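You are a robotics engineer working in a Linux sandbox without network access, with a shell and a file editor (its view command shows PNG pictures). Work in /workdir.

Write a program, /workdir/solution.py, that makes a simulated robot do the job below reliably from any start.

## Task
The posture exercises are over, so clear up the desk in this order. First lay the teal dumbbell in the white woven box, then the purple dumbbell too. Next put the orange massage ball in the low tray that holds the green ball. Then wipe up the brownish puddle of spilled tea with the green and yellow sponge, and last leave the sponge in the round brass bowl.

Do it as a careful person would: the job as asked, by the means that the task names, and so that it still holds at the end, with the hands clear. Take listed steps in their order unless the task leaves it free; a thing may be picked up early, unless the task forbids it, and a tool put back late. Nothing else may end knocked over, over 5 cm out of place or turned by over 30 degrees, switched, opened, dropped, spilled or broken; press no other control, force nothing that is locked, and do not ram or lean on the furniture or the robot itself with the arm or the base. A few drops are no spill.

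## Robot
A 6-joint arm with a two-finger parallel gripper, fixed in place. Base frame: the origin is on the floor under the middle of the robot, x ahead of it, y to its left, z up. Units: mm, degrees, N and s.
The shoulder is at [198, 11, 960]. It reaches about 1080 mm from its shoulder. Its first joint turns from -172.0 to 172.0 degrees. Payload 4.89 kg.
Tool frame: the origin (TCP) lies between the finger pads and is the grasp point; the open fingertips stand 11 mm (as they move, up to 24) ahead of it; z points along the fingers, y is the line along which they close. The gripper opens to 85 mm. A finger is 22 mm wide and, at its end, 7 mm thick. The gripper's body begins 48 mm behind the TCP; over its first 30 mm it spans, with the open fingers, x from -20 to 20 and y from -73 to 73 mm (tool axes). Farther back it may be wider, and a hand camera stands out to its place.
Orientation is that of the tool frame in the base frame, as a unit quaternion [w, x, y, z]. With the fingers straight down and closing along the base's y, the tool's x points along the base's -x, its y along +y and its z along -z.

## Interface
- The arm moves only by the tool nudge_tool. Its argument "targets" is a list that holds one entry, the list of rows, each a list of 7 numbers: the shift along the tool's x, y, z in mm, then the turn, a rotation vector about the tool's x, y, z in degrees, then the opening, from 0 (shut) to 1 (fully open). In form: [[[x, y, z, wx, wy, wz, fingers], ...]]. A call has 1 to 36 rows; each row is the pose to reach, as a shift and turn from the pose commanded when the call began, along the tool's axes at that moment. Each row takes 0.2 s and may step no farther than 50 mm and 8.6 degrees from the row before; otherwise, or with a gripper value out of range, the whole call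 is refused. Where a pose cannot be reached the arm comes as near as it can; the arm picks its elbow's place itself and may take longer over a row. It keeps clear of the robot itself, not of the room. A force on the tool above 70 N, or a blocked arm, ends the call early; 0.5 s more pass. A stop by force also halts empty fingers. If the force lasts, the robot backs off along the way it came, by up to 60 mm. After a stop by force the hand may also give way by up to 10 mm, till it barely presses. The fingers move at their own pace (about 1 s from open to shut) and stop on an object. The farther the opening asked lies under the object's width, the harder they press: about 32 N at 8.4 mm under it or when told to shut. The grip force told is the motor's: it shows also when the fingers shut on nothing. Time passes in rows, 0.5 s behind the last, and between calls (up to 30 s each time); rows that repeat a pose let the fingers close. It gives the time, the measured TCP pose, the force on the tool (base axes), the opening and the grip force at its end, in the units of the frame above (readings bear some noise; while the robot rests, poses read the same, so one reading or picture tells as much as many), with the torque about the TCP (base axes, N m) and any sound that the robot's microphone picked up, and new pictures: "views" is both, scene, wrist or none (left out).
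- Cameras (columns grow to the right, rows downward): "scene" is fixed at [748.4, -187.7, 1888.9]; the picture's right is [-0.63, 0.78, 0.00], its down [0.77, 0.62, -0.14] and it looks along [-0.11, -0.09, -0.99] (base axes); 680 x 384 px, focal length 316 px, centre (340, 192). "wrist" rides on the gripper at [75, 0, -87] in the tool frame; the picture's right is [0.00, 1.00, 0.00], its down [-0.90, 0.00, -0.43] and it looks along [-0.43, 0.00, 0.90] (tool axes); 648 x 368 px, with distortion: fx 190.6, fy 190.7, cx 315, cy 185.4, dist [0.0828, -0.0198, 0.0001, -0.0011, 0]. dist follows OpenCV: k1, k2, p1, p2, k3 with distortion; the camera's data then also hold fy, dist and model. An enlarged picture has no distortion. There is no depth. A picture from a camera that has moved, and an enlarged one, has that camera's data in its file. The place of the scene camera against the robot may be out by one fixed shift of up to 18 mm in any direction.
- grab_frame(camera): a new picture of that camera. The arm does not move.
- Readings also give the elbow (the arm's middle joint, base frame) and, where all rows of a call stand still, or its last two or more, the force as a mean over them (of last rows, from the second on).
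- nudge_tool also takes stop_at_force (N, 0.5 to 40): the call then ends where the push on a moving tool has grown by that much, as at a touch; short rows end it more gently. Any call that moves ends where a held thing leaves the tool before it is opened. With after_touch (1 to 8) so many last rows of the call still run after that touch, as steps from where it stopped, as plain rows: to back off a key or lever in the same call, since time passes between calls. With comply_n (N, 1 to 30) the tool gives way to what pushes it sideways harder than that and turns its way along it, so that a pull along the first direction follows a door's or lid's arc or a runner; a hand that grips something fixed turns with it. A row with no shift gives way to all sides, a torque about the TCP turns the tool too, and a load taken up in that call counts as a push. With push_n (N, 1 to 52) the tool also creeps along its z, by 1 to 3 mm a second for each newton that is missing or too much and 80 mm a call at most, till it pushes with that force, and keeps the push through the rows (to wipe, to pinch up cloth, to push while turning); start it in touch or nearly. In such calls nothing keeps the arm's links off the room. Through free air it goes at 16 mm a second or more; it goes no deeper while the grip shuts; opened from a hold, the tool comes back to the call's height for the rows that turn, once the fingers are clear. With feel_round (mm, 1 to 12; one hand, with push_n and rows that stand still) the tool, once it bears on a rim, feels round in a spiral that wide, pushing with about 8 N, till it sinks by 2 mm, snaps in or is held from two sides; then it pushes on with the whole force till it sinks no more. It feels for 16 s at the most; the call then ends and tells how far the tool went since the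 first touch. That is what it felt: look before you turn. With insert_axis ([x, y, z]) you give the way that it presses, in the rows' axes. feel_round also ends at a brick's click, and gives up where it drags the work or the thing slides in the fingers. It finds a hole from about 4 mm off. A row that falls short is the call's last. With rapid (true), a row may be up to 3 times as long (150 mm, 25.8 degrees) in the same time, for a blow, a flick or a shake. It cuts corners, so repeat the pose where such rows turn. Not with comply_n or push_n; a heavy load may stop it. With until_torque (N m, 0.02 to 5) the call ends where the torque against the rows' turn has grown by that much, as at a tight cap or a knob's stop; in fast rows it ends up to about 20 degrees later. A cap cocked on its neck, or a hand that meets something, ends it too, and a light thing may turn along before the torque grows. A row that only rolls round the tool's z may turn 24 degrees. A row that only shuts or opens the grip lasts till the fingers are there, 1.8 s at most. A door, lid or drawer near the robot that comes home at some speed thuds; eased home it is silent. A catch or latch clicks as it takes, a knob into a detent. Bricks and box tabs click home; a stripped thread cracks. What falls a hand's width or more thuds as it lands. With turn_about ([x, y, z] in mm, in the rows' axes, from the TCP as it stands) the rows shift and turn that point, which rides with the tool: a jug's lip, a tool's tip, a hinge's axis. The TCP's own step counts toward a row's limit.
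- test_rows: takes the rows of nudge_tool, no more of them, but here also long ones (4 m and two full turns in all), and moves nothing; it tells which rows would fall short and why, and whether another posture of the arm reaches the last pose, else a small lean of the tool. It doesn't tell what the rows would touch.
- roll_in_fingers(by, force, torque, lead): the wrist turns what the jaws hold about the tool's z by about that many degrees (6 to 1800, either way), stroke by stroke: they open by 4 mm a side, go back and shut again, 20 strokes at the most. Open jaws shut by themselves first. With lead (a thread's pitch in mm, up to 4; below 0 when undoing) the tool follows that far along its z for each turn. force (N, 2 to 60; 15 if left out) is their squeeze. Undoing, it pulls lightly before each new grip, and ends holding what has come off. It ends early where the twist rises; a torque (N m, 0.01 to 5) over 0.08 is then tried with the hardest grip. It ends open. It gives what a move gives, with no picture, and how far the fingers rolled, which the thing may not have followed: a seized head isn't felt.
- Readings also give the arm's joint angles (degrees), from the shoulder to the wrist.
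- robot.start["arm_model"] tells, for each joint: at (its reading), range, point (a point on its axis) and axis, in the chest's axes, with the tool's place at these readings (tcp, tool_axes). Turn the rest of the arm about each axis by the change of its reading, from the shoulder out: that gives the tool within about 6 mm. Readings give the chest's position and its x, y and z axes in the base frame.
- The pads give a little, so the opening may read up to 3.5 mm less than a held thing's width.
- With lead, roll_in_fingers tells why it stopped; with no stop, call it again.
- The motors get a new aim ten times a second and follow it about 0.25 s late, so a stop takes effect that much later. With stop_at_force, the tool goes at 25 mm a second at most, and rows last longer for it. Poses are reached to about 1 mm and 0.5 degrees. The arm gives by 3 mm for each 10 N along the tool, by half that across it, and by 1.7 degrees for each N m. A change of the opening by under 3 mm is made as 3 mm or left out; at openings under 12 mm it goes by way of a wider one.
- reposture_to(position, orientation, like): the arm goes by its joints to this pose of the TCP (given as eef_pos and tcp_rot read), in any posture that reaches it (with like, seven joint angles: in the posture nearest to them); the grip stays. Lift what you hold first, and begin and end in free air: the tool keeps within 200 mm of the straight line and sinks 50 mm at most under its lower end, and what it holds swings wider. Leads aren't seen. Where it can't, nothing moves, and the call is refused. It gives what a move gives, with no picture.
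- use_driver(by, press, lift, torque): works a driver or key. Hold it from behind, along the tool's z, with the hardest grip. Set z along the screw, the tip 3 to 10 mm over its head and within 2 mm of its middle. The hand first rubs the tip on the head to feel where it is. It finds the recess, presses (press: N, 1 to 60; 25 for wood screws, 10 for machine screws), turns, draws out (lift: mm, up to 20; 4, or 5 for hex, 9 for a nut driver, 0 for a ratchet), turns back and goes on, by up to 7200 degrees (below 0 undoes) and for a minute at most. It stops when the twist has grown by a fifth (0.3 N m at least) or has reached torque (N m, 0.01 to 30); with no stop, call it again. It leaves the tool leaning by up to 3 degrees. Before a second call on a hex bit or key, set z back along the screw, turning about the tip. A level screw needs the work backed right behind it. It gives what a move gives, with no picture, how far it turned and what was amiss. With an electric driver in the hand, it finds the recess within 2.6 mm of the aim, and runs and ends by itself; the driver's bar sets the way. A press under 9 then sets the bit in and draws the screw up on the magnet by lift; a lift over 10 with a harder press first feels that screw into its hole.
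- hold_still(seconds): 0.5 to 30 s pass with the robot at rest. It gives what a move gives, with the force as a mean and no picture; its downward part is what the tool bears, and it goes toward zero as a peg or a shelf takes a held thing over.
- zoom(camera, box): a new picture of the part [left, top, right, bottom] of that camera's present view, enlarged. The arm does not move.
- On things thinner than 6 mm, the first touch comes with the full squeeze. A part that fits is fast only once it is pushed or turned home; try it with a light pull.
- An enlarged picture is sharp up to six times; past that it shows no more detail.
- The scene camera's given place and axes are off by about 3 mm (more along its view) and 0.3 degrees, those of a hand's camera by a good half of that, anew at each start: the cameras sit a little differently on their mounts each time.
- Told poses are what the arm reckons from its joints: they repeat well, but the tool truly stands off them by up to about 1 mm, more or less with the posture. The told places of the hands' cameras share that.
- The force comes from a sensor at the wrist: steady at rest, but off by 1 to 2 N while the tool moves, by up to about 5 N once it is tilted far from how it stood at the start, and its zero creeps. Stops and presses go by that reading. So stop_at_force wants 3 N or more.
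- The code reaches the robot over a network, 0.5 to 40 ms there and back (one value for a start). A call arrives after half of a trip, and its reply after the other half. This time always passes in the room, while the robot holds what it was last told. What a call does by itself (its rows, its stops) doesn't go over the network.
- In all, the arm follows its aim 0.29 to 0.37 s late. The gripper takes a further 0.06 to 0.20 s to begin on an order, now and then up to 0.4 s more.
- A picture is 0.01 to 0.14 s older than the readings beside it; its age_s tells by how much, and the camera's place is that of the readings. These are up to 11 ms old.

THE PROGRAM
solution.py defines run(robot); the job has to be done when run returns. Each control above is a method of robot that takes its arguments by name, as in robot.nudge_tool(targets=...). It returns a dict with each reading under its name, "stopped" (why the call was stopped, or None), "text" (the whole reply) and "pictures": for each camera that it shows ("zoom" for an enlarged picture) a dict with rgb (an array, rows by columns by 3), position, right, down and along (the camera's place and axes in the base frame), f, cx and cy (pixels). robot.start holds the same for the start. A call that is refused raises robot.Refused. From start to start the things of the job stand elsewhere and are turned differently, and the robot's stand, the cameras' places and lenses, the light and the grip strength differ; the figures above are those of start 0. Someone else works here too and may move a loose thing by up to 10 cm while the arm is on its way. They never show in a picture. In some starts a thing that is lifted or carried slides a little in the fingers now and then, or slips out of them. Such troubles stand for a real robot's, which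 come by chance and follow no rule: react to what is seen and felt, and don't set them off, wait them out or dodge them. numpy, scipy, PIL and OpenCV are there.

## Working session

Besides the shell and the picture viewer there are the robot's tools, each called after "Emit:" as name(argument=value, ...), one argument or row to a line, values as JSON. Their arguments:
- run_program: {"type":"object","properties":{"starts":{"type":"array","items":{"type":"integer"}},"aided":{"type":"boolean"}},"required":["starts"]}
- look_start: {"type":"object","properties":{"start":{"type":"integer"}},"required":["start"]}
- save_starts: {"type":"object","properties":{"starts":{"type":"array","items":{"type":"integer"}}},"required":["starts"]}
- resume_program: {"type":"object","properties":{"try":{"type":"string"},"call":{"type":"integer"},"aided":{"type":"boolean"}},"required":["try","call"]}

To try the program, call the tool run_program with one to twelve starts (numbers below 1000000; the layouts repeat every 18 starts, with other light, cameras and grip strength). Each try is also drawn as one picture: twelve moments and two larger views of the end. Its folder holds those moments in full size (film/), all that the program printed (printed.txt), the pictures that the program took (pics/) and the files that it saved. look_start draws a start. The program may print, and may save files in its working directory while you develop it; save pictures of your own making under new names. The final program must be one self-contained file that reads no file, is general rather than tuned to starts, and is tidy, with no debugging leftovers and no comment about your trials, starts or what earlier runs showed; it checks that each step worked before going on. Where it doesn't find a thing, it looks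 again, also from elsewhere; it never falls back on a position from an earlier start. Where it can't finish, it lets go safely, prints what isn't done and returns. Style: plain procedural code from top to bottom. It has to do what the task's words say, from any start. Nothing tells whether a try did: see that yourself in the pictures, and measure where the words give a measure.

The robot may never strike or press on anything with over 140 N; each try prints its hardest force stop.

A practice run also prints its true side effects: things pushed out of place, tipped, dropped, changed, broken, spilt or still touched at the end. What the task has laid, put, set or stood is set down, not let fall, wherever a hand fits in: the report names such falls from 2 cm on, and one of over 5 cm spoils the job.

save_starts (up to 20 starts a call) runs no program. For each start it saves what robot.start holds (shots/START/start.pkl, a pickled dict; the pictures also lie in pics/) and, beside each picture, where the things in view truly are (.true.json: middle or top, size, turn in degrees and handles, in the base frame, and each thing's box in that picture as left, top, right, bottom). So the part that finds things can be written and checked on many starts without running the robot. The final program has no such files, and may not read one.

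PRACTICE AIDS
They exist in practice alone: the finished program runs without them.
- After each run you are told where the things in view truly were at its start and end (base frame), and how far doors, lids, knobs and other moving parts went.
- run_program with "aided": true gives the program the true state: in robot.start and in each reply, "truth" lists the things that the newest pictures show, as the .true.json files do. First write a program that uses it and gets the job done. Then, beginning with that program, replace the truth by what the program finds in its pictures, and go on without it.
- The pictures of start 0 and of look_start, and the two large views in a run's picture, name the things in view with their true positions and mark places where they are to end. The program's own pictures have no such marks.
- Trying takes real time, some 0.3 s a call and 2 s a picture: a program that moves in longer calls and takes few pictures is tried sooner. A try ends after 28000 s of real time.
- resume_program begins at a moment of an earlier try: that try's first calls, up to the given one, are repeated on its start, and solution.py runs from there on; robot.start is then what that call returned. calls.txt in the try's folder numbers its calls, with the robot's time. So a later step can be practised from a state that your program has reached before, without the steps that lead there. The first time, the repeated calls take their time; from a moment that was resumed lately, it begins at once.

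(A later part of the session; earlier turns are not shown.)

```bash
cd /workdir && cat dev/p2_plan.py dev/p3_move.py
```

```text
# ---------------------------------------------------------------- reach and clearance

def arm_geometry(start):
    """The lengths that decide what the arm can reach, from the robot's model of itself."""
    model = start["arm_model"]
    points, axes = np.array(model["point"]), np.array(model["axis"])

    def link(a, b):
        offset = points[b] - points[a]
        return np.linalg.norm(offset - axes[1] * (offset @ axes[1]))

    return dict(base=points[0] + start["chest position"], stretch=link(1, 3) + link(3, 4) - 8,
                sideways=(points[6] - points[0]) @ axes[1], wrist=abs((points[6] - points[4]) @ axes[5]),
                tool=(model["tcp"] - points[5]) @ axes[6])


def posture(job, position, rotation):
    """For tool poses: the reach to spare, and the angles of the first and the last joint."""
    arm = job["arm"]
    fingers = rotation[..., 2]
    wrist = position - arm["tool"] * fingers - arm["base"]
    radius = np.maximum(np.hypot(wrist[..., 0], wrist[..., 1]), abs(arm["sideways"]) + 1)
    first = np.arctan2(wrist[..., 1], wrist[..., 0]) - np.arcsin(arm["sideways"] / radius)
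    across = np.stack([-np.sin(first), np.cos(first), 0 * first], axis=-1)
    outward = unit(np.cross(fingers, across))
    stretch = np.linalg.norm(wrist - arm["wrist"] * outward - arm["sideways"] * across, axis=-1)
    last = np.arctan2((outward * rotation[..., 1]).sum(axis=-1), -(outward * rotation[..., 0]).sum(axis=-1))
    return arm["stretch"] - stretch, np.degrees(first), np.degrees(last)


def outward_at(job, position):
    return unit((position - job["arm"]["base"]) * [1, 1, 0])


def within_reach(job, position, rotation):
    """The position, drawn toward the robot as far as is needed to reach it."""
    for _ in range(4):
        spare = posture(job, position, rotation)[0]
        position = position + outward_at(job, position) * np.minimum(spare, 0)[..., None]
    return position


def solid_distance(*excesses):
    """Signed distance to a solid, from how far points lie beyond it in mutually square directions."""
    excess = np.stack(excesses, axis=-1)
    return np.linalg.norm(np.maximum(excess, 0), axis=-1) + np.minimum(excess.max(axis=-1), 0)


def rim_offset(name, local):
    """How far points (in a container's frame) lie outside its rim's middle line, seen from above."""
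    spec = CONTAINERS[name]
    beyond = np.abs(local[..., :2]) - spec["half"] + spec["corner"]
    return solid_distance(beyond[..., 0], beyond[..., 1]) - spec["corner"]


def distance_to(name, pose, points):
    local = (points - pose[0]) @ pose[1]
    if name in CONTAINERS:
        spec = CONTAINERS[name]
        return solid_distance(np.abs(rim_offset(name, local)) - spec["wall"] / 2, local[..., 2] - spec["rim"])
    spec = LOOSE[name]
    half = np.array(spec["size"]) / 2
    if spec["shape"] == "ball":
        return np.linalg.norm(local, axis=-1) - half[0]
    if spec["shape"] == "sponge":
        return solid_distance(*np.moveaxis(np.abs(local) - half, -1, 0))
    along, off_axis = np.abs(local[..., 0]), np.hypot(local[..., 1], local[..., 2])
    head = solid_distance(np.maximum(along - half[0], HANDLE_LENGTH / 2 - along), off_axis - half[1])
    return np.minimum(head, solid_distance(along - half[0], off_axis - spec["width"] / 2))


def body_spheres(name):
    """A loose thing's surface as spheres (x, y, z, radius) in its own frame."""
    length, width, _ = LOOSE[name]["size"]
    if LOOSE[name]["shape"] == "ball":
        return np.array([[0, 0, 0, length / 2]])
    if LOOSE[name]["shape"] == "sponge":
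        points = convex_parts(name)[0][::4]
    else:
        stations = np.linspace(HANDLE_LENGTH / 2, length / 2, 3)
        points = np.vstack([ring(side * x, width / 2, 6) for x in stations for side in (-1, 1)])
    return np.column_stack([points, np.zeros(len(points))])


def placed(spheres, position, rotation):
    return position[..., None, :] + spheres[:, :3] @ np.swapaxes(rotation, -1, -2)


def clearances(job, spheres, position, rotation, ignore=()):
    """For each known thing, the least gap between it and the spheres at each of the poses."""
    centres = placed(spheres, position, rotation)
    return [(distance_to(name, pose, centres) - spheres[:, 3]).min(axis=-1) for name, pose in job["things"].items()
            if name not in ignore and np.linalg.norm(position[..., :2] - pose[0][:2], axis=-1).min() < 400]


def crowding(gaps):
    """A cost that grows as gaps get narrow, and steeply once they close."""
    return sum((np.maximum(14 - gap, 0) / 3) ** 2 + 10 * np.maximum(3 - gap, 0) for gap in gaps)


def hand_cost(job, gap, position, rotation, floor, ignore=()):
    """Crowding of the hand by the things, by the floor under it and by low clutter; endless out of reach."""
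    parts = hand_parts(gap)
    spheres = np.vstack(parts)
    heights = placed(spheres, position, rotation)[..., 2] - spheres[:, 3]
    gaps = clearances(job, spheres, position, rotation, ignore)
    gaps.append(2 * (heights.min(axis=-1) - floor))
    gaps.append(heights[..., -len(parts[-1]):].min(axis=-1) - job["desk"] - 30)
    spare, _, last = posture(job, position, rotation)
    return crowding(gaps) + np.where((spare < 0) | (np.abs(last) > 165), np.inf, 0)


def container_of(job, position):
    for name in CONTAINERS:
        if name in job["things"]:
            centre, rotation = job["things"][name]
            if rim_offset(name, (position - centre) @ rotation) < -8:
                return name
    return None


def level_at(job, position):
    container = container_of(job, position)
    return job["desk"] + (CONTAINERS[container]["floor"] if container else 0)


def lean_of(rotation):
    return np.degrees(np.arccos(np.clip(-rotation[..., 2, 2], -1, 1)))


def detour(job, position, rotation):
    """A small cost for the way from the present pose."""
    here = tool_pose(job)
    alike = (np.einsum("...ij,ij->...", rotation, here[1]) - 1) / 2
    away = np.linalg.norm(position[..., :2] - here[0][:2], axis=-1)
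    return 0.003 * np.degrees(np.arccos(np.clip(alike, -1, 1))) + 0.01 * np.minimum(away, 100)


# ---------------------------------------------------------------- planning

def release_gap(name):
    return {"dumbbell": 46, "ball": 72, "sponge": 72}[LOOSE[name]["shape"]]


def closed_gap(name):
    return SPONGE_SQUEEZE if name == "sponge" else LOOSE[name]["width"]


def hover_lift(container):
    """How far above its resting place a thing hovers before it is lowered."""
    spec = CONTAINERS[container]
    return max(spec["rim"] - spec["floor"] + 28, 95)


def resting_spots(job, name, container):
    """Poses in which a thing could be laid in a container, and their costs; some lean outward to gain reach."""
    centre, axes = job["things"][container]
    shape = LOOSE[name]["shape"]
    yaws, leans = np.arange(0, 360, 15), (0, 8, 16, 24, 32, 40)
    if container == "box":
        offsets, leans = itertools.product(np.arange(-70, 71, 10), np.arange(-48, 49, 8)), (0, 8, 16)
    elif container == "tray":
        offsets = itertools.product(np.arange(-48, 49, 4), (-8, 0, 8))
    else:
        offsets = itertools.product((-14, -7, 0, 7, 14), repeat=2)
    grid = np.array([(*offset, yaw, lean) for offset in offsets for yaw in yaws for lean in leans], float)
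    position = centre + grid[:, :2] @ axes[:, :2].T
    tilt = np.cross(outward_at(job, position), UP) * grid[:, 3:]
    rotation = spin(tilt) @ axes @ turn("z", grid[:, 2])
    spheres = body_spheres(name)
    lowest = (placed(spheres, 0 * position, rotation)[..., 2] - spheres[:, 3]).min(axis=1)
    position[:, 2] = job["desk"] + CONTAINERS[container]["floor"] - lowest
    cost = grid[:, 3] * {"dumbbell": 0.6, "ball": 0.2, "sponge": 0.3}[shape]
    cost = cost + crowding(clearances(job, spheres, position, rotation, ignore=[name]))
    if container == "bowl":
        cost = cost + 0.01 * (grid[:, :2] ** 2).sum(axis=1)
    if shape == "dumbbell" and not any(container_of(job, job["things"][other][0]) == container
                                       for other in LOOSE if other != name and other in job["things"]):
        # The first dumbbell lies square and to one side, to leave room for the second.
        aside = np.abs(((position - centre) * rotation[:, :, 1]).sum(axis=1))
        cost = cost + 0.3 * np.maximum(50 - aside, 0) + np.where(grid[:, 2] % 90 == 0, 0, 20)
    keep = np.flatnonzero(cost < cost.min() + 30)
    return position[keep], rotation[keep], cost[keep]


def plan_set_down(job, name, container, spots, grasp, inertia=1):
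    """The cost and the best tool pose for laying down a thing.

    grasp is the tool's pose in the thing's frame. With more inertia, the plan stays nearer to the present pose.
    """
    position, rotation = spots[0] + spots[1] @ grasp[0], spots[1] @ grasp[1]
    lift = hover_lift(container)
    spare, _, last = posture(job, position, rotation)
    spare = np.minimum(spare, posture(job, position + lift * UP, rotation)[0])
    cost = spots[2] + 0.002 * np.abs(last) + 0.05 * np.maximum(15 - spare, 0)
    cost = cost + inertia * detour(job, position, rotation)
    most_lean = 32 if container == "box" else 46
    usable = np.flatnonzero((spare > 0) & (np.abs(last) < 165) & (lean_of(rotation) < most_lean))
    best = (np.inf, None)
    floor = job["desk"] + CONTAINERS[container]["floor"]
    usable = usable[np.argsort(cost[usable])]
    for batch in np.split(usable, np.arange(100, len(usable), 100)):
        if not len(batch) or cost[batch[0]] >= best[0]:
            break
        here, axes = position[batch], rotation[batch]
        back = here - RELEASE_BACK_OFF * axes[..., 2]
        stages = [(closed_gap(name), here), (closed_gap(name), here + 40 * UP), (release_gap(name), here),
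                  (release_gap(name), back), (release_gap(name), back + 45 * UP)]
        total = cost[batch] + np.max([hand_cost(job, gap, at, axes, floor, [name]) for gap, at in stages], axis=0)
        if total.min() < best[0]:
            best = (total.min(), (here[total.argmin()], axes[total.argmin()]))
    return best


def grasp_choices(name):
    """Tool poses in the thing's own frame, each with the opening to come with and a cost."""
    shape = LOOSE[name]["shape"]
    steps = (0, -10, 10, -20, 20, -28, 28, -35, 35)
    options = {"dumbbell": ((0, 180), steps, steps, (6, 10, 13), (46, 58)),
               "ball": (range(0, 360, 15), (0, -15, 15, -30, 30), (0, -15, 15, -30, 30), (4, 8), (85,)),
               "sponge": ((0, 180), steps, (0,), (0,), (85, 74))}[shape]
    yaw, pitch, roll, back, gap = np.array(list(itertools.product(*options)), float).T
    rotation = turn("z", yaw) @ turn("x", roll) @ turn("y", pitch) @ TOOL_DOWN
    position = -back[:, None] * rotation[..., 2]
    if shape == "sponge":
        # Only its upper part is pinched, so that the fingertips stay off the desk while wiping.
        pinch = 4 + 6 * np.abs(np.sin(np.radians(pitch)))
        position = pinch[:, None] * UP - (fingertip_reach(SPONGE_SQUEEZE) - 8) * rotation[..., 2]
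    cost = 0.05 * np.abs(pitch) + 0.06 * np.abs(roll) + 0.2 * (back - back.min()) + 0.02 * (gap.max() - gap)
    return position, rotation, gap, cost


def plan_grasp(job, name, container, inertia=1):
    """The grasp that has room both here and in the container: the tool's pose and the opening, or None."""
    centre, axes = job["things"][name]
    local_position, local_rotation, gaps, cost = grasp_choices(name)
    position, rotation = centre + local_position @ axes.T, axes @ local_rotation
    floor = level_at(job, centre)
    for gap in np.unique(gaps):
        pick = gaps == gap
        here, tool = position[pick], rotation[pick]
        stages = [hand_cost(job, gap, here - back * tool[..., 2], tool, floor) for back in (0, 20, 45, 75, APPROACH)]
        stages += [hand_cost(job, closed_gap(name), here + rise * UP, tool, floor, [name]) for rise in (0, 30, 60)]
        cost[pick] += np.max(stages, axis=0)
    cost += 0.002 * np.abs(posture(job, position, rotation)[2])
    cost += inertia * detour(job, position - APPROACH * rotation[..., 2], rotation)
    spots = None if LOOSE[name]["shape"] == "ball" else resting_spots(job, name, container)
    least = 0 if spots is None else spots[2].min()
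    best = (np.inf, None)
    for index in np.argsort(cost)[:150]:
        if cost[index] + least >= best[0] or cost[index] > HOPELESS:
            break
        total = cost[index]
        if spots is not None:
            grasp = (local_position[index], local_rotation[index])
            total += min(plan_set_down(job, name, container, spots, grasp)[0], HOPELESS)
        if total < best[0]:
            best = (total, ((position[index], rotation[index]), gaps[index]))
    return best[1]


def plan_strokes(job, wet, last_direction):
    """Side-by-side strokes over the wet places: the sponge's rotation, the direction, and the strokes' ends."""
    grasp = job["grasp"]
    spheres = body_spheres("sponge")
    best = (np.inf, None)
    for direction, side in itertools.product(range(0, 360, 15), (-90, 90)):
        axes = turn("z", direction)
        along, across = (wet @ axes[:2, :2]).T
        lanes = max(1, int(np.ceil(np.ptp(across) / LANE_WIDTH)))
        strokes = []
        for middle in across.min() + np.ptp(across) * (np.arange(lanes) + 0.5) / lanes:
            covered = along[np.abs(across - middle) < 50]
            if len(covered):
                strokes.append([axes @ [end, middle, job["desk"] + LOOSE["sponge"]["rest"]]
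                                for end in (covered.min() - 22, covered.max() + 20)])
        strokes = np.array(strokes)
        path = np.concatenate([np.linspace(*stroke, 6) for stroke in strokes])
        rotation = np.broadcast_to(turn("z", direction + side), (len(path), 3, 3))
        tool = (path + rotation @ grasp[0], rotation @ grasp[1])
        cost = (hand_cost(job, SPONGE_SQUEEZE, *tool, job["desk"] - 20, ["sponge"])
                + crowding(clearances(job, spheres, path, rotation, ["sponge"])) + detour(job, *tool)).max()
        cost += 0.5 * len(strokes)
        # The sponge pushes some tea ahead of it, so a stroke must not end toward the desk's edge.
        cost += 0.2 * np.maximum(85 - room_to_edge(job["edges"], strokes[:, 1] + 15 * axes[:, 0]), 0).max()
        cost += 0.2 * np.maximum(45 - room_to_edge(job["edges"], strokes[:, 0]), 0).max()
        if last_direction is not None:
            cost += 1.5 * abs(np.cos(np.radians(direction - last_direction)))
        if cost < best[0]:
            best = (cost, (rotation[0], direction, strokes))
    return best[1]


# ---------------------------------------------------------------- moving

def tool_pose(job):
    w, x, y, z = job["reading"]["tcp_rot"]
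    return np.array(job["reading"]["eef_pos"], float), Rotation.from_quat([x, y, z, w]).as_matrix()


def held_pose(job):
    position, rotation = tool_pose(job)
    axes = rotation @ job["grasp"][1].T
    return position - axes @ job["grasp"][0], axes


def grasp_of(tool, thing):
    """The tool's pose in the thing's frame."""
    return (tool[0] - thing[0]) @ thing[1], thing[1].T @ tool[1]


def grip_is_full(job):
    reading = job["reading"]
    if job["held"] == "sponge":
        return reading["gripper_force"] > 1.5
    return abs(reading["finger_gap"] - LOOSE[job["held"]]["width"]) < 7


def send(job, rows, **options):
    """Run rows; tells whether a touch that was asked for ended them. Any other stop is a setback."""
    reading = job["reading"] = job["robot"].nudge_tool(
        targets=[[[*map(float, row), job["opening"] / FULL_GAP] for row in rows]], **options)
    touched = bool(reading["stopped"]) and "as much as was asked" in reading["stopped"]
    if reading["stopped"] and not touched:
        raise RuntimeError(reading["stopped"])
    if job["held"] and not grip_is_full(job):
        raise RuntimeError(f"the {job['held']} is no longer between the fingers")
    return touched


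def set_fingers(job, gap):
    job["opening"] = float(gap)
    send(job, np.zeros((5, 6)))


def rest(job, seconds):
    job["reading"] = job["robot"].hold_still(seconds=seconds)


def yaw_and_lean(job, pose):
    """A tool's rotation as a turn about the vertical, counted as the wrist has to wind, and a lean before it."""
    x, y, z, w = Rotation.from_matrix(pose[1] @ TOOL_DOWN).as_quat()
    _, first, last = posture(job, *pose)
    yaw = 2 * np.degrees(np.arctan2(z, w))
    yaw += 360 * np.round((first - last - yaw) / 360)
    return yaw, spin_of(turn("z", -yaw) @ pose[1] @ TOOL_DOWN)


def path_between(job, start, end, shares):
    (yaw, lean), (end_yaw, end_lean) = yaw_and_lean(job, start), yaw_and_lean(job, end)
    rotation = turn("z", yaw + (end_yaw - yaw) * shares) @ spin(lean + np.outer(shares, end_lean - lean)) @ TOOL_DOWN
    return within_reach(job, start[0] + np.outer(shares, end[0] - start[0]), rotation), rotation


def glide(job, end, step=40.0, eased=True, **options):
    """Move in a straight line, by at most step a row; tells whether a touch ended the move."""
    start = tool_pose(job)
    position, rotation = path_between(job, start, end, np.linspace(0, 1, 41))
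    fastest = max(np.linalg.norm(np.diff(position, axis=0), axis=1).max() / step,
                  np.linalg.norm(spin_of(np.swapaxes(rotation[:-1], 1, 2) @ rotation[1:]), axis=1).max() / 8)
    count = max(1, int(np.ceil(40 * fastest * (1.5 if eased else 1))))
    shares = np.arange(1, count + 1) / count
    if eased:
        shares = np.append(shares ** 2 * (3 - 2 * shares), 1)
    position, rotation = path_between(job, start, end, shares)
    turned = np.abs(yaw_and_lean(job, end)[0] - yaw_and_lean(job, start)[0])
    for batch in np.array_split(np.arange(len(shares)), max(-(-len(shares) // 36), 3 if turned > 150 else 1)):
        rows = np.hstack([(position[batch] - start[0]) @ start[1], spin_of(start[1].T @ rotation[batch])])
        if send(job, rows, **options):
            return True
        start = position[batch[-1]], rotation[batch[-1]]
    return False


def shift(job, offset, step=25.0, **options):
    position, rotation = tool_pose(job)
    return glide(job, (position + offset, rotation), step, **options)


def is_at(job, pose, distance, angle):
    position, rotation = tool_pose(job)
    return np.linalg.norm(pose[0] - position) < distance and np.linalg.norm(spin_of(rotation.T @ pose[1])) < angle


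def travel(job, end):
    """Go to a pose in free air: up, across at the lowest height that clears everything, and down."""
    start = tool_pose(job)
    spheres = np.vstack(hand_parts(max(job["opening"], job["reading"]["finger_gap"])))
    if job["held"]:
        load = body_spheres(job["held"])
        spheres = np.vstack([spheres, np.column_stack([(load[:, :3] - job["grasp"][0]) @ job["grasp"][1], load[:, 3]])])

    def room_along(a, b):
        position, rotation = path_between(job, a, b, np.linspace(0, 1, 40))
        over_clutter = placed(spheres, position, rotation)[..., 2] - spheres[:, 3] - job["desk"] - CLUTTER_HEIGHT
        return min(np.min(gap) for gap in clearances(job, spheres, position, rotation, [job["held"]]) + [over_clutter])

    wanted = min(20, room_along(end, end) - 3)
    if not is_at(job, end, 25, 10) and room_along(start, end) < wanted:
        for height in max(start[0][2], end[0][2]) + np.arange(0, 200, 15):
            over_start, over_end = ((np.append(pose[0][:2], height), pose[1]) for pose in (start, end))
            if room_along(over_start, over_end) >= wanted:
                break
        for corner in (over_start, over_end):
            if not is_at(job, corner, 3, 2):
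                glide(job, corner)
    if not is_at(job, end, 1.5, 0.7):
        glide(job, end)


def facing_outward(job, position):
    """The straight-down tool rotation at which the hand camera looks away from the robot."""
    return turn("z", posture(job, position, TOOL_DOWN)[1]) @ TOOL_DOWN


def park(job):
    """Bring the hand where the arm hides nothing of the desk from the scene camera."""
    position = job["arm"]["base"] + [270, -300, 90]
    travel(job, (position, facing_outward(job, position)))
```

```bash
cd /workdir && cat dev/p4_task.py
```

```text
# ---------------------------------------------------------------- looking

def scene_view(job, around=None, half=0.0):
    """A view from the scene camera, corrected for its shift; enlarged if around is given."""
    if around is None:
        picture = job["robot"].grab_frame(camera="scene")["pictures"]["scene"]
    else:
        whole = job["scene"]
        rows, columns = whole["seen"].shape
        size = half * whole["f"] / ((around - whole["position"]) @ whole["along"])
        u, v = np.clip(project(whole, around), size, [columns - size, rows - size])
        box = [int(max(u - size, 0)), int(max(v - size, 0)), int(u + size), int(v + size)]
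        picture = job["robot"].zoom(camera="scene", box=box)["pictures"]["zoom"]
    view = prepare(picture)
    view["position"] += job["scene_shift"]
    return view


def wrist_view(job):
    """A view from the hand camera, corrected for its shift, without the hand and what it holds."""
    view = prepare(job["robot"].grab_frame(camera="wrist")["pictures"]["wrist"])
    view["position"] += job["wrist_shift"] * tool_pose(job)[1][:, 2]
    hide_hand(view, tool_pose(job), job["reading"]["finger_gap"])
    if job["held"]:
        measure_held(job, view)
    return view


def centred(grasp):
    """The grasp with the thing in the middle between the fingers, where they draw it."""
    closing = grasp[1][:, 1]
    return grasp[0] - closing * (grasp[0] @ closing), grasp[1]


def measure_held(job, view):
    """See how the held thing now sits in the fingers, then mark it as hiding what lies behind it."""
    name, pose, tool = job["held"], held_pose(job), tool_pose(job)
    parts = convex_parts(name)
    count, labels = cv2.connectedComponents((colour_mask(view, name) & view["seen"]).astype(np.uint8))
    expected = silhouette(view, parts, pose)
    mask = np.isin(labels, [k for k in range(1, count) if expected[labels == k].mean() > 0.3])
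    slack = {"dumbbell": (6, 3, 6, 4, 4, 0), "ball": (6, 3, 6, 0, 0, 0), "sponge": (6, 0, 0, 0, 0, 0)}
    fitted = fit_outline(view, parts, mask, pose, slack[LOOSE[name]["shape"]], tool[1])
    if agreement(view, parts, mask, fitted)[0] > 0.6:
        job["grasp"] = centred(grasp_of(tool, fitted))
    hidden = grow(mask, 4)
    if name == "sponge":
        hidden |= silhouette(view, parts, fitted, 12)
    view["seen"] = view["seen"] & ~hidden


def locate_loose(job, view, name, near, radius):
    """Update a loose thing's pose from a view; returns the match, or None if it isn't seen well."""
    found = find_loose(view, name, job["desk"], near, radius)
    if not found:
        return None
    level = level_at(job, found["pose"][0])
    if level > job["desk"]:
        found = find_loose(view, name, level, found["pose"][0], 60) or found
    close = np.linalg.norm(found["pose"][0] - view["position"]) < 400
    if close and LOOSE[name]["shape"] == "dumbbell" and found["quality"] < 0.9:
        found = find_aslant(view, name, job["desk"], found)
    if found["quality"] < 0.5:
        return None
    job["things"][name] = found["pose"]
    return found


def locate_container(job, view, name, near, radius, last_yaw=None):
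    """Update a container's pose from a view; tells whether it was seen well."""
    if view["position"][2] < job["desk"] + CONTAINERS[name]["rim"] + 45:
        return False
    green = job["things"].get("green ball") if name == "tray" and last_yaw is None else None
    found = find_container(view, name, job["desk"], near, radius, last_yaw, green and green[0])
    if not found or found["quality"] < CONTAINERS[name]["least_match"] or found["share"] < 0.3:
        return False
    job["things"][name] = found["pose"]
    return True


def follow_container(job, view, name):
    """Look for a container round its last place; returns how far it has moved, or None if it isn't seen well."""
    centre, axes = job["things"][name]
    if not locate_container(job, view, name, centre, 125, heading(axes)):
        return None
    change = job["things"][name][0] - centre
    if np.linalg.norm(change) > 15:
        for other, (position, rotation) in job["things"].items():
            if other in LOOSE and rim_offset(name, (position - centre) @ axes) < -8:
                job["things"][other] = (position + change, rotation)
    return np.linalg.norm(change)


def follow_loose(job, view, first=None):
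    """Follow up the loose things near the hand camera. Returns the match for the one named first, if any."""
    wanted = None
    for name in LOOSE:
        if name in job["things"]:
            before = job["things"][name]
            if name == first or np.linalg.norm(before[0][:2] - view["position"][:2]) < 330:
                found = locate_loose(job, view, name, before[0], 150)
                if name == first:
                    wanted = found
                elif found and (found["quality"] < 0.7 or found["share"] < 0.6):
                    job["things"][name] = before
    return wanted


def desk_middle(job):
    return job["arm"]["base"] + [650, -150, 0]


def survey(job):
    """Find everything anew with the scene camera."""
    park(job)
    job["scene"] = view = scene_view(job)
    job["things"] = {}
    for name in ("box", "bowl"):
        locate_container(job, view, name, desk_middle(job), 750)
    for name in LOOSE:
        locate_loose(job, view, name, desk_middle(job), 750)
    if "green ball" in job["things"]:
        green = job["things"]["green ball"][0]
        locate_container(job, scene_view(job, green, 190), "tray", green, 80)


def look_from_above(job, place, height):
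    """A view from the hand camera, held as nearly over a place as the arm can; what is held stays over the desk."""
    place = np.append(place[:2], job["desk"] + height)
    rotation = turn("z", np.arange(0, 360, 15)) @ facing_outward(job, place)
    position = place - rotation[..., 0] * (105 if job["held"] else 75)
    spare, _, last = posture(job, position, rotation)
    cost = 0.1 * np.maximum(-spare, 0) + np.where(np.abs(last) > 160, np.inf, 0)
    if job["held"]:
        cost += detour(job, position, rotation) + 0.05 * np.maximum(110 - room_to_edge(job["edges"], position), 0)
    else:
        cost += 0.01 * np.abs(last)
    travel(job, (within_reach(job, position[cost.argmin()], rotation[cost.argmin()]), rotation[cost.argmin()]))
    return wrist_view(job)


def search_views(job):
    """Views from the hand camera over all of the desk that is in reach."""
    for height, bearing in itertools.product((330, 240), (-18, 10, -46)):
        yield look_from_above(job, job["arm"]["base"] + turn("z", bearing) @ [690, 0, 0], height)


def make_known(job, names):
    """Look from other places for those of the things that the survey missed."""
    views = search_views(job)
    while missing := [name for name in names if name not in job["things"]]:
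        view = next(views, None)
        if view is None:
            raise RuntimeError(f"the {missing[0]} is nowhere to be seen")
        for name in missing:
            if name in LOOSE:
                locate_loose(job, view, name, view["position"], 450)
            elif name != "tray":
                locate_container(job, view, name, view["position"], 400)
            elif "green ball" in job["things"] or locate_loose(job, view, "green ball", view["position"], 450):
                locate_container(job, view, name, job["things"]["green ball"][0], 80)


def calibrate(job):
    """Measure the desk's height and the shifts of both cameras on things that both of them see."""
    rough = {name: job["things"][name] for name in LOOSE if name in job["things"] and name != "green ball"}
    if len(rough) < 2:
        return
    view = look_from_above(job, np.mean([pose[0] for pose in rough.values()], axis=0) + [45, 0, 0], 280)
    rises = []
    for name, pose in rough.items():
        found = find_loose(view, name, job["desk"], pose[0], 60) if LOOSE[name]["shape"] == "dumbbell" else None
        if found and found["quality"] > 0.7 and found["share"] > 0.85:
            free = fit_outline(view, convex_parts(name), found["mask"], found["pose"], (30, 30, 30, 0, 0, 10))
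            rises.append(free[0][2] - found["pose"][0][2])
    if rises:
        # The camera's mount accounts for a few mm; beyond that, the desk stands higher or lower.
        job["wrist_shift"] = np.clip(np.mean(rises), -8, 8)
        job["desk"] += np.mean(rises) - job["wrist_shift"]
        view["position"] -= job["wrist_shift"] * UP
    matches = [(find_loose(view, name, job["desk"], pose[0], 60), pose) for name, pose in rough.items()]
    shifts = [found["pose"][0] - pose[0] for found, pose in matches if found and found["quality"] > 0.7]
    if len(shifts) >= 2:
        change = np.median(shifts, axis=0)
        job["scene_shift"] = job["scene_shift"] + change
        job["scene"]["position"] += change
        job["things"] = {name: (pose[0] + change, pose[1]) for name, pose in job["things"].items()}


# ---------------------------------------------------------------- taking and laying down

def backed_off(pose, distance):
    return pose[0] - distance * pose[1][:, 2], pose[1]


def line_up(job, name, container):
    """Bring the open hand before a thing and measure it; returns a grasp that also suits the container."""
    plan = plan_grasp(job, name, container)
    for _ in range(6):
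        if plan:
            job["opening"] = float(plan[1])
            travel(job, backed_off(plan[0], APPROACH))
            view = wrist_view(job)
        else:
            job["opening"] = FULL_GAP
            view = look_from_above(job, job["things"][name][0], 215)
        inside = container_of(job, job["things"][name][0])
        if inside:
            follow_container(job, view, inside)
        if not follow_loose(job, view, name):
            raise RuntimeError(f"the {name} is not where it was")
        had_plan, plan = plan, plan_grasp(job, name, container, 5 if plan else 1)
        if plan and is_at(job, backed_off(plan[0], APPROACH), 12, 5):
            job["opening"] = float(plan[1])
            return plan[0]
        if not plan and not had_plan:
            break
    raise RuntimeError(f"there is no room or reach to grasp the {name}")


def close_in(job, name, pose):
    """Move in to a grasp, looking on the way; tells whether the thing is still where it was measured."""
    measured = job["things"][name]
    for distance in (70, 0):
        if distance:
            glide(job, backed_off(pose, distance), 20)
        elif glide(job, pose, 5, eased=False, stop_at_force=7):
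            raise RuntimeError(f"the hand touched something on its way to the {name}")
        found = follow_loose(job, wrist_view(job), name)
        if found and np.linalg.norm((found["pose"][0] - measured[0]) @ pose[1] * [1, 1.5, 0.5]) > 10:
            return False
        if not found and distance:
            return False
    job["things"][name] = measured
    return True


def take(job, name, container):
    """Grasp a thing and lift it."""
    for _ in range(4):
        pose = line_up(job, name, container)
        if close_in(job, name, pose):
            break
        glide(job, backed_off(pose, APPROACH), 20)
    else:
        raise RuntimeError(f"the {name} keeps changing its place")
    gap = job["opening"]
    set_fingers(job, SPONGE_SQUEEZE if name == "sponge" else 0)
    position, rotation = grasp_of(tool_pose(job), job["things"].pop(name))
    if LOOSE[name]["shape"] == "ball":
        position, rotation = TOOL_DOWN @ rotation.T @ position, TOOL_DOWN
    if name == "sponge":
        position = position + SPONGE_SAG * UP
    job.update(held=name, grasp=centred((position, rotation)), origin=tool_pose(job))
    if not grip_is_full(job):
        job["held"] = None
        set_fingers(job, gap)
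        raise RuntimeError(f"the fingers missed the {name}")
    job["laid"].discard(name)
    shift(job, 30 * UP, 10)
    shift(job, 60 * UP)


def hover(job, container):
    """Carry the held thing over the container and measure both again; returns the tool's pose for laying it down."""
    name, lift = job["held"], hover_lift(container) * UP

    def plan(inertia):
        spots = resting_spots(job, name, container)
        cost, pose = plan_set_down(job, name, container, spots, job["grasp"], inertia)
        if cost > HOPELESS:
            raise RuntimeError(f"there is no room or reach for the {name} in the {container}")
        return pose

    position, rotation = plan(1)
    for _ in range(3):
        travel(job, (position + lift, rotation))
        over = position
        for rise in (0, 60, 60):
            if rise:
                shift(job, rise * UP)
            view = wrist_view(job)
            moved = follow_container(job, view, container)
            follow_loose(job, view)
            if moved is not None and moved < 15:
                break
        if moved is None:
            raise RuntimeError(f"the {container} is not where it was")
        position, rotation = plan(12)
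        if np.linalg.norm(position - over) < 40:
            break
    travel(job, (position + lift, rotation))
    return position, rotation


def lower(job, container, position, rotation):
    """Lower the held thing till it touches; tells whether it now rests on the container's floor."""
    force = 6 if container == "box" else 3
    touched = glide(job, (position + 20 * UP, rotation), 5, eased=False, stop_at_force=force + 2)
    if not touched:
        touched = glide(job, (position - 18 * UP, rotation), 2, eased=False, stop_at_force=force)
    moved = follow_container(job, wrist_view(job), container) or 0
    spheres = body_spheres(job["held"])
    lowest = (placed(spheres, *held_pose(job))[:, 2] - spheres[:, 3]).min()
    return touched and moved < 15 and lowest < job["desk"] + CONTAINERS[container]["floor"] + 12


def let_go(job):
    name, pose = job["held"], held_pose(job)
    job["held"] = None
    job["things"][name] = pose
    set_fingers(job, release_gap(name))
    shift(job, -RELEASE_BACK_OFF * tool_pose(job)[1][:, 2], 10)


def lies_in(job, name, container):
    return name in job["things"] and container_of(job, job["things"][name][0]) == container


def lay_in(job, container):
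    """Set the held thing down inside the container, and see that it lies there."""
    name = job["held"]
    for _ in range(3):
        position, rotation = hover(job, container)
        if lower(job, container, position, rotation):
            break
        glide(job, (position + hover_lift(container) * UP, rotation), 25)
    else:
        raise RuntimeError(f"the {name} does not come to rest in the {container}")
    let_go(job)
    job["laid"].add(name)
    shift(job, (hover_lift(container) + 20) * UP)
    view = wrist_view(job)
    follow_container(job, view, container)
    if not follow_loose(job, view, name) or not lies_in(job, name, container):
        raise RuntimeError(f"the {name} is not seen in the {container}")


def is_put_away(job, name, container):
    """Whether a thing lies in the container and was set down there; one that slipped in may lie badly."""
    return name in job["laid"] and lies_in(job, name, container)


def put_away(job, name, container):
    make_known(job, [container] if job["held"] else [container, name])
    if not is_put_away(job, name, container):
        if not job["held"]:
            take(job, name, container)
        lay_in(job, container)


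def put_back(job):
    """Set the held thing down where it was taken from."""
    position, rotation = job["origin"]
    travel(job, (position + 100 * UP, rotation))
    if not glide(job, (position - 20 * UP, rotation), 4, eased=False, stop_at_force=4):
        raise RuntimeError(f"the {job['held']} finds nothing to rest on")
    let_go(job)


def recover(job):
    """After a setback: set down what is still held, and draw the hand up into free air."""
    for _ in range(4):
        try:
            rest(job, 2)
            if job["held"] and grip_is_full(job):
                shift(job, max(job["desk"] + 130 - tool_pose(job)[0][2], 0) * UP)
                put_back(job)
            job["held"] = None
            position, rotation = tool_pose(job)
            if position[2] < job["desk"] + 70:
                shift(job, -RELEASE_BACK_OFF * rotation[:, 2], 10)
            shift(job, max(job["desk"] + 205 - tool_pose(job)[0][2], 0) * UP)
            return
        except (RuntimeError, job["robot"].Refused) as setback:
            print("While drawing back:", setback)


# ---------------------------------------------------------------- wiping

def middle_of(points):
    return (points.min(axis=0) + points.max(axis=0)) / 2


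def locate_tea(job):
    """Find the puddle, with the scene camera or else with the hand camera."""
    for view in itertools.chain([job["scene"]], search_views(job)):
        wet = find_puddle(view, job["desk"], desk_middle(job), 700)
        if wet is not None:
            job.update(wet=wet, wiped=wet, edges=desk_edges(job["scene"], job["desk"], middle_of(wet)))
            return
    raise RuntimeError("the puddle is nowhere to be seen")


def tea_left(job, view):
    """The places near the wiped ones at which this view still shows tea."""
    left = [np.empty((0, 2))]
    for patch in tan_patches(view, job["desk"], middle_of(job["wiped"]), np.ptp(job["wiped"], axis=0).max() / 2 + 110, 1.25):
        middle = patch["points"].mean(axis=0)
        on_desk = room_to_edge(job["edges"], middle) > 8 and not container_of(job, np.append(middle, job["desk"]))
        if patch["pale_share"] > 0.75 and on_desk and np.linalg.norm(job["wiped"] - middle, axis=1).min() < 70:
            left.append(patch["points"])
    return np.vstack(left)


def wipe_stroke(job, rotation, start, end):
    """Press the sponge on the desk at start and draw it to end."""
    offset, tool = rotation @ job["grasp"][0], rotation @ job["grasp"][1]
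    travel(job, (start + offset + 85 * UP, tool))
    glide(job, (start + offset + 22 * UP, tool), 20)
    rest(job, 0.5)
    unloaded = job["reading"]["force"][2]
    fingers = np.vstack(hand_parts(SPONGE_SQUEEZE)[:2])
    lowest = job["desk"] + 5 - (fingers[:, :3] @ tool[2] - fingers[:, 3]).min()
    glide(job, (np.append((start + offset)[:2], lowest), tool), 2.5, eased=False, stop_at_force=4)
    for _ in range(4):
        rest(job, 0.5)
        missing = WIPING_FORCE - (job["reading"]["force"][2] - unloaded)
        deeper = min(missing, 3, tool_pose(job)[0][2] - lowest)
        if deeper < 0.7:
            break
        shift(job, -deeper * UP)
    if missing > WIPING_FORCE - 2:
        raise RuntimeError("the sponge does not bear on the desk")
    shift(job, end - start, 5, eased=False)
    shift(job, 90 * UP)


def wipe_up(job):
    """Wipe, look and wipe again, till the whole place has had two passes and no tea is seen."""
    if job["wet"] is None:
        locate_tea(job)
    if is_wiped(job):
        return
    make_known(job, ["bowl", "sponge"])
    take(job, "sponge", "bowl")
    direction = None
    for _ in range(6):
        view = look_from_above(job, middle_of(job["wiped"]), 230)
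        for name in ("bowl", "tray"):
            if name in job["things"] and np.linalg.norm(job["things"][name][0][:2] - view["position"][:2]) < 300:
                follow_container(job, view, name)
        follow_loose(job, view)
        job["wet"] = np.vstack([tea_left(job, view), job["wet"]])
        if not len(job["wet"]):
            return
        job["wiped"] = np.vstack([job["wiped"], job["wet"]])
        plan = plan_strokes(job, job["wet"], direction)
        if plan is None:
            raise RuntimeError("the puddle is out of reach")
        rotation, direction, strokes = plan
        for start, end in strokes:
            wipe_stroke(job, rotation, start, end)
        job["passes"] += 1
        job["wet"] = job["wiped"] if job["passes"] < 2 else np.empty((0, 2))
    raise RuntimeError("some tea stays on the desk")


def is_wiped(job):
    """Whether the wiping was carried through and the scene camera's last view shows no tea."""
    return job["wet"] is not None and not len(job["wet"]) and len(tea_left(job, job["scene"])) < 100


# ---------------------------------------------------------------- the job

def attempt(job, words, step, *arguments):
    """Do one step; after each setback draw back, look at everything anew and try again."""
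    setbacks = []
    while len(setbacks) < 7 and not any(setbacks.count(setback) > 3 for setback in setbacks):
        try:
            if setbacks:
                survey(job)
            step(job, *arguments)
            return
        except (RuntimeError, job["robot"].Refused) as setback:
            print(f"{words}: {setback}")
            setbacks.append(str(setback))
            recover(job)


def run(robot):
    job = dict(robot=robot, reading=robot.start, arm=arm_geometry(robot.start), opening=FULL_GAP, held=None,
               desk=USUAL_DESK_HEIGHT, scene_shift=np.zeros(3), wrist_shift=0.0, edges=[], things={}, laid=set(),
               wet=None, passes=0)
    steps = [("lay the teal dumbbell in the box", put_away, is_put_away, "teal dumbbell", "box"),
             ("lay the purple dumbbell in the box", put_away, is_put_away, "purple dumbbell", "box"),
             ("put the orange ball in the tray", put_away, is_put_away, "orange ball", "tray"),
             ("wipe up the tea", wipe_up, is_wiped),
             ("leave the sponge in the bowl", put_away, is_put_away, "sponge", "bowl")]
    attempt(job, "look over the desk", survey)
    attempt(job, "measure the cameras", calibrate)
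    for _ in range(2):
        for words, step, _, *arguments in steps:
            attempt(job, words, step, *arguments)
        attempt(job, "look over the desk", survey)
        undone = [words for words, _, holds, *arguments in steps if not holds(job, *arguments)]
        if not undone:
            break
    print("Not done: " + "; ".join(undone) if undone else "Done.")
```

```bash
cd /workdir && cat dev/tail.py dev/build.sh dev/t_edge.py dev/ov.py dev/t_scene.py; ls dev runs shots | head -120
```

```text
# ======== development wrapper ========
import time as _time, pickle as _pickle, traceback as _tb
np.set_printoptions(precision=1, suppress=True, linewidth=200)
_LOG=[]; _J={}; _T={}; _V=[]
def _say(*a):
    j=_J.get('job'); _LOG.append('%5.1f '%(j['reading']['clock'] if j else 0)+' '.join(str(x) for x in a))
def _truth(L):
    for t in L or []:
        n=t['name']; p=np.array(t.get('centre',t.get('top',[0,0,0])),float); y=t.get('yaw',0)
        if n=='dumbbell': n='teal dumbbell' if max(t['size'])>180 else 'purple dumbbell'
        elif n=='massage ball':
            if 'orange ball' not in _T: n='orange ball'
            elif 'green ball' not in _T and np.linalg.norm(p-_T['orange ball'][0])>20 and abs(p[2]-752)<3 and 'tray' in _T and np.linalg.norm(p-_T['tray'][0])<70: n='green ball'
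            elif 'green ball' in _T and np.linalg.norm(p-_T['green ball'][0])<20: n='green ball'
            else: n='orange ball'
        elif n=='sponge' and 'corners' in t:
            c=np.array(t['corners'])[:,:2]; a,b=c[1]-c[0],c[2]-c[1]; a=a if a@a>b@b else b; y=np.degrees(np.arctan2(a[1],a[0]))
        n={'woven box':'box','ball tray':'tray','medium metal bowl':'bowl'}.get(n,n)
        if n in LOOSE or n in CONTAINERS:
            j=_J.get('job')
            if n in _T and j and j['held']!=n and np.linalg.norm(p[:2]-_T[n][0][:2])>4 and (n not in j['things'] or np.linalg.norm(p[:2]-j['things'][n][0][:2])>8): _say('TRUTH MOVED',n,_T[n][0],'->',p)
            _T[n]=(p,y,t.get('tilt',0))
def _err(n,pose):
    if n not in _T: return ''
    d=pose[0]-_T[n][0]
    return 'err %s'%(d if n in LOOSE else d[:2])+('' if 'ball' in n or n=='bowl' else ' %.1f tilt %s'%((heading(pose[1])-_T[n][1]+90)%180-90,_T[n][2]))
class _R:
    def __init__(s,r): s.r=r; s.start=r.start; s.Refused=r.Refused; s.n=0; _truth(r.start.get('truth'))
    def __getattr__(s,k):
        def f(**kw):
            out=getattr(s.r,k)(**kw); s.n+=1; _truth(out.get('truth'))
            if out.get('pictures'):
                j=_J['job']; _V.append(dict(call=s.n,pic=next(iter(out['pictures'].values())),cam=kw.get('camera'),T=dict(_T),job={a:(dict(b) if a=='things' else b) for a,b in j.items() if a not in('robot','scene','reading','laid')},reading={a:b for a,b in j['reading'].items() if a not in('pictures',)}))
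            if out.get('stopped'): _say('#%d STOP'%s.n,out['stopped'][:130],out['eef_pos'],'F',out['force'],'gap',out['finger_gap'],out['gripper_force'])
            for key in out:
                if 'reach' in key: _say('#%d SHORT'%s.n,key,out[key])
            return out
        return f
def _wrap(name,after):
    f=globals()[name]
    def g(*a,**k):
        if a and isinstance(a[0],dict) and 'robot' in a[0]: _J['job']=a[0]
        t=_time.process_time(); r=f(*a,**k); after(r,_time.process_time()-t,*a); return r
    globals()[name]=g
def _n(): return '#%d'%_J['job']['robot'].n
def _pl(job,pose): return 'at %s lean %.0f j6 %.0f spare %.0f'%(pose[0],lean_of(pose[1]),posture(job,*pose)[2],posture(job,*pose)[0])
_wrap('park',lambda *a:None)
_wrap('locate_loose',lambda r,t,job,v,n,*a:_say(_n(),' loose',n,*(('q %.2f s %.2f'%(r['quality'],r['share']),r['pose'][0],_err(n,r['pose']),'ASLANT %.0f'%np.degrees(np.arcsin(r['pose'][1][2,0])) if abs(r['pose'][1][2,0])>1e-3 else '') if r else ('-',))))
_wrap('find_container',lambda r,t,v,n,*a:_say(_n(),' cont',n,*(('q %.2f s %.2f'%(r['quality'],r['share']),r['pose'][0],_err(n,r['pose'])) if r else ('-',))))
_wrap('measure_held',lambda r,t,job,v:_say(_n(),' held',job['held'],'in tool',-job['grasp'][0]@job['grasp'][1],'pitch %.1f roll %.1f'%(np.degrees(np.arcsin(job['grasp'][1][0,2])),np.degrees(np.arcsin(job['grasp'][1][2,1]))),_err(job['held'],held_pose(job)),'gap',job['reading']['finger_gap'],job['reading']['gripper_force'],'F',job['reading']['force']))
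_wrap('plan_grasp',lambda r,t,job,n,*c:_say('plan grasp',n,r and _pl(job,r[0]),r and r[1],'%.1fs'%t))
_wrap('calibrate',lambda r,t,job:_say('calib',job['scene_shift'],job['desk'],'wrist %.1f'%job['wrist_shift']))
_wrap('lower',lambda r,t,job,c,p,R,*a:_say(_n(),'touch',r,_pl(job,(p,R)),'dz %.1f'%(tool_pose(job)[0][2]-p[2]),'F',job['reading']['force']))
_wrap('set_fingers',lambda r,t,job,g:_say(_n(),'fingers',g,job['reading']['finger_gap'],job['reading']['gripper_force'],'F',job['reading']['force'],job['reading']['eef_pos']))
_wrap('plan_strokes',lambda r,t,job,w,d:_say('strokes',len(w),r and r[1],r and r[2][...,:2].reshape(-1,4).tolist().__len__(),r and r[2][...,:2].ravel()))
_wrap('tea_left',lambda r,t,job,v:_say(_n(),'tea left mm2',len(r)*1.56,r.mean(0) if len(r) else ''))
_wrap('wipe_stroke',lambda r,t,job,*a:_say(_n(),'stroke done',job['reading']['eef_pos'],job['reading']['gripper_force']))
_wrap('desk_edges',lambda r,t,*a:_say('edges',r))
_wrap('attempt',lambda r,t,job,w,*a:_say('==',w,r))
_print=print
def print(*a): _say('PRINT',*a); _print('%.0fs'%_J['job']['reading']['clock'],*[str(x)[:170] for x in a])
_run=run
def run(robot):
    try: _run(_R(robot))
    except Exception: _say(_tb.format_exc()); raise
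    finally:
        open('log.txt','w').write('\n'.join(_LOG)+'\n'); _pickle.dump(_V,open('views.pkl','wb'))
cd /workdir; cat dev/p0_head.py dev/p1_vision.py dev/p2_plan.py dev/p3_move.py dev/p4_task.py > dev/clean.py
if [ "$1" = clean ]; then cp dev/clean.py solution.py; else cat dev/clean.py dev/tail.py > solution.py; fi
python3 -m py_compile solution.py && wc -l solution.py
import sys,pickle,time
exec(open('dev/clean.py').read())
np.set_printoptions(precision=2,suppress=True)
for s in range(38):
    v=prepare(pickle.load(open(f'shots/{s}/start.pkl','rb'))['pictures']['scene'])
    wet=find_puddle(v,715,np.array([710,-150,0.]),700); c=middle_of(wet); LEN=[]; t=time.time()
    print(s,c.round(),[(n,round(d-n@c)) for n,d in desk_edges(v,715,c)],LEN)
import sys,pickle
exec(open('dev/clean.py').read())
def getview(e):
    v=prepare(e['pic']); job=dict(e['job']); job['things']=dict(job['things']); job['reading']=e['reading']
    if e['cam']=='wrist':
        v['position']+=job.get('wrist_shift',0)*tool_pose(job)[1][:,2]
        hide_hand(v,tool_pose(job),job['reading']['finger_gap'])
        if job['held']: measure_held(job,v)
    else: v['position']+=job['scene_shift']
    return job,v
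def draw(e,refit=True):
    job,v=getview(e)
    im=np.clip(v['rgb'][:,:,::-1]*210,0,255).astype('u1').copy()
    cs,_=cv2.findContours(v['seen'].astype('u1'),cv2.RETR_LIST,cv2.CHAIN_APPROX_NONE); cv2.drawContours(im,cs,-1,(0,255,255),1)
    def rim(n,pose,col):
        L=rounded_rectangle(CONTAINERS[n]['half'],CONTAINERS[n]['corner'],8); P=pose[0]+np.c_[L,np.full(len(L),CONTAINERS[n]['rim']-.3*CONTAINERS[n]['wall'])]@pose[1].T
        for u in project(v,P): cv2.circle(im,tuple(np.clip(u,-9,999).round().astype(int)),1,col,-1)
    for n in CONTAINERS:
        if n in e['T']: rim(n,(np.append(e['T'][n][0][:2],715),turn('z',e['T'][n][1])),(0,200,0))
        if refit and n in job['things'] and np.linalg.norm(job['things'][n][0][:2]-v['position'][:2])<220 and e['cam']=='wrist':
            g=job['things'].get('green ball') if n=='tray' else None
            f=find_container(v,n,715,job['things'][n][0],125,heading(job['things'][n][1]))
            if f: rim(n,f['pose'],(0,0,255))
    if job['held'] and e['cam']=='wrist':
        for o in outlines(v,convex_parts(job['held']),held_pose(job)): cv2.polylines(im,[np.clip(o,-999,1999).astype('i4')],True,(255,0,0),1)
    if e['cam']=='wrist' and refit:
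        follow_loose(job,v)
        for n in LOOSE:
            if n in job['things'] and np.linalg.norm(job['things'][n][0][:2]-v['position'][:2])<250:
                for o in outlines(v,convex_parts(n),job['things'][n]): cv2.polylines(im,[np.clip(o,-999,1999).astype('i4')],True,(0,0,255),1)
    cv2.putText(im,'#%d'%e['call'],(5,20),0,.6,(0,0,255),2); return cv2.resize(im,(648,368))
if __name__=='__main__':
    ims=[]
    for a in sys.argv[1:]:
        run_,calls=a.split(':'); import glob; r_,s_=run_.split('.')
        V=pickle.load(open(glob.glob(f'runs/{int(r_):03d}_start{s_}/views.pkl')[0],'rb'))
        ims+=[draw(next(e for e in V if e['call']==int(c))) for c in calls.split(',')]
    while len(ims)%2: ims.append(0*ims[0])
    cv2.imwrite('dev/t.png',np.vstack([np.hstack(ims[i:i+2]) for i in range(0,len(ims),2)]))
import sys,pickle,json,time
exec(open('dev/p0_head.py').read()+open('dev/p1_vision.py').read())
np.set_printoptions(precision=1,suppress=True,linewidth=200)
def truth(L):
    T={}
    for t in L:
        n=t['name']; p=np.array(t.get('centre',t.get('top')),float); y=t.get('yaw',0)
        if n=='dumbbell': n='teal dumbbell' if t['size'][0]>180 else 'purple dumbbell'
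        elif n=='massage ball': n='orange ball' if 'orange ball' not in T else 'green ball'
        elif n=='sponge':
            c=np.array(t['corners'])[:,:2]; a,b=c[1]-c[0],c[2]-c[1]; a=a if a@a>b@b else b; y=np.degrees(np.arctan2(a[1],a[0]))
        n={'woven box':'box','ball tray':'tray','medium metal bowl':'bowl'}.get(n,n); T[n]=(p,y)
    return T
if __name__=='__main__':
  for s in range(int(sys.argv[1]),int(sys.argv[2])):
    t0=time.time()
    v=prepare(pickle.load(open(f'shots/{s}/start.pkl','rb'))['pictures']['scene'])
    T=truth(json.load(open(f'shots/{s}/pics/000_scene.true.json'))['things'])
    F={n:find_loose(v,n,715,np.array([700,-200]),650) for n in LOOSE}
    for n in ('box','bowl'): F[n]=find_container(v,n,715,np.array([750,-250]),650)
    g=F['green ball']['pose'][0]; F['tray']=find_container(v,'tray',715,g,70,g)
    sh=np.median([F[n]['pose'][0][:2]-T[n][0][:2] for n in T if F.get(n)],0)
    o=f'{s} {sh} '
    for n,f in F.items():
        if f is None: o+=n[:4]+' NONE|'; continue
        e=''
        if n in T: e='%.0f'%np.linalg.norm(f['pose'][0][:2]-T[n][0][:2]-sh)+('' if 'ball' in n or n=='bowl' else '/%.0f'%((heading(f['pose'][1])-T[n][1]+90)%180-90))
        o+='%s %.2f %s|'%(n[:4],f['quality'],e)
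    print(o,'%.1fs'%(time.time()-t0))
dev:
__pycache__
base.py
build.sh
clean.py
col.py
gr.py
m0.png
m1.png
m2.png
mont.py
o1.txt
o2.txt
o3.txt
ov.py
p0_head.py
p1_vision.py
p2_plan.py
p3_move.py
p4_task.py
rim_bowl.pkl
rim_box.pkl
rim_tray.pkl
t.png
t2.png
t_ball.py
t_bowl.png
t_box.png
t_cont.py
t_depth.py
t_edge.py
t_held.py
t_plan.py
t_pud.py
t_rim.py
t_room.py
t_scene.py
t_tea.py
t_tray.png
tail.py
tile.py

runs:
002_start0
003_start0
004_start0
005_start0
007_start0
008_start1
008_start2
008_start3
008_start4
008_start5
008_start6

shots:
0
1
10
11
12
13
14
15
16
17
18
19
2
20
21
22
23
24
25
26
27
28
29
3
30
31
32
33
34
35
36
37
4
5
6
7
8
9
```

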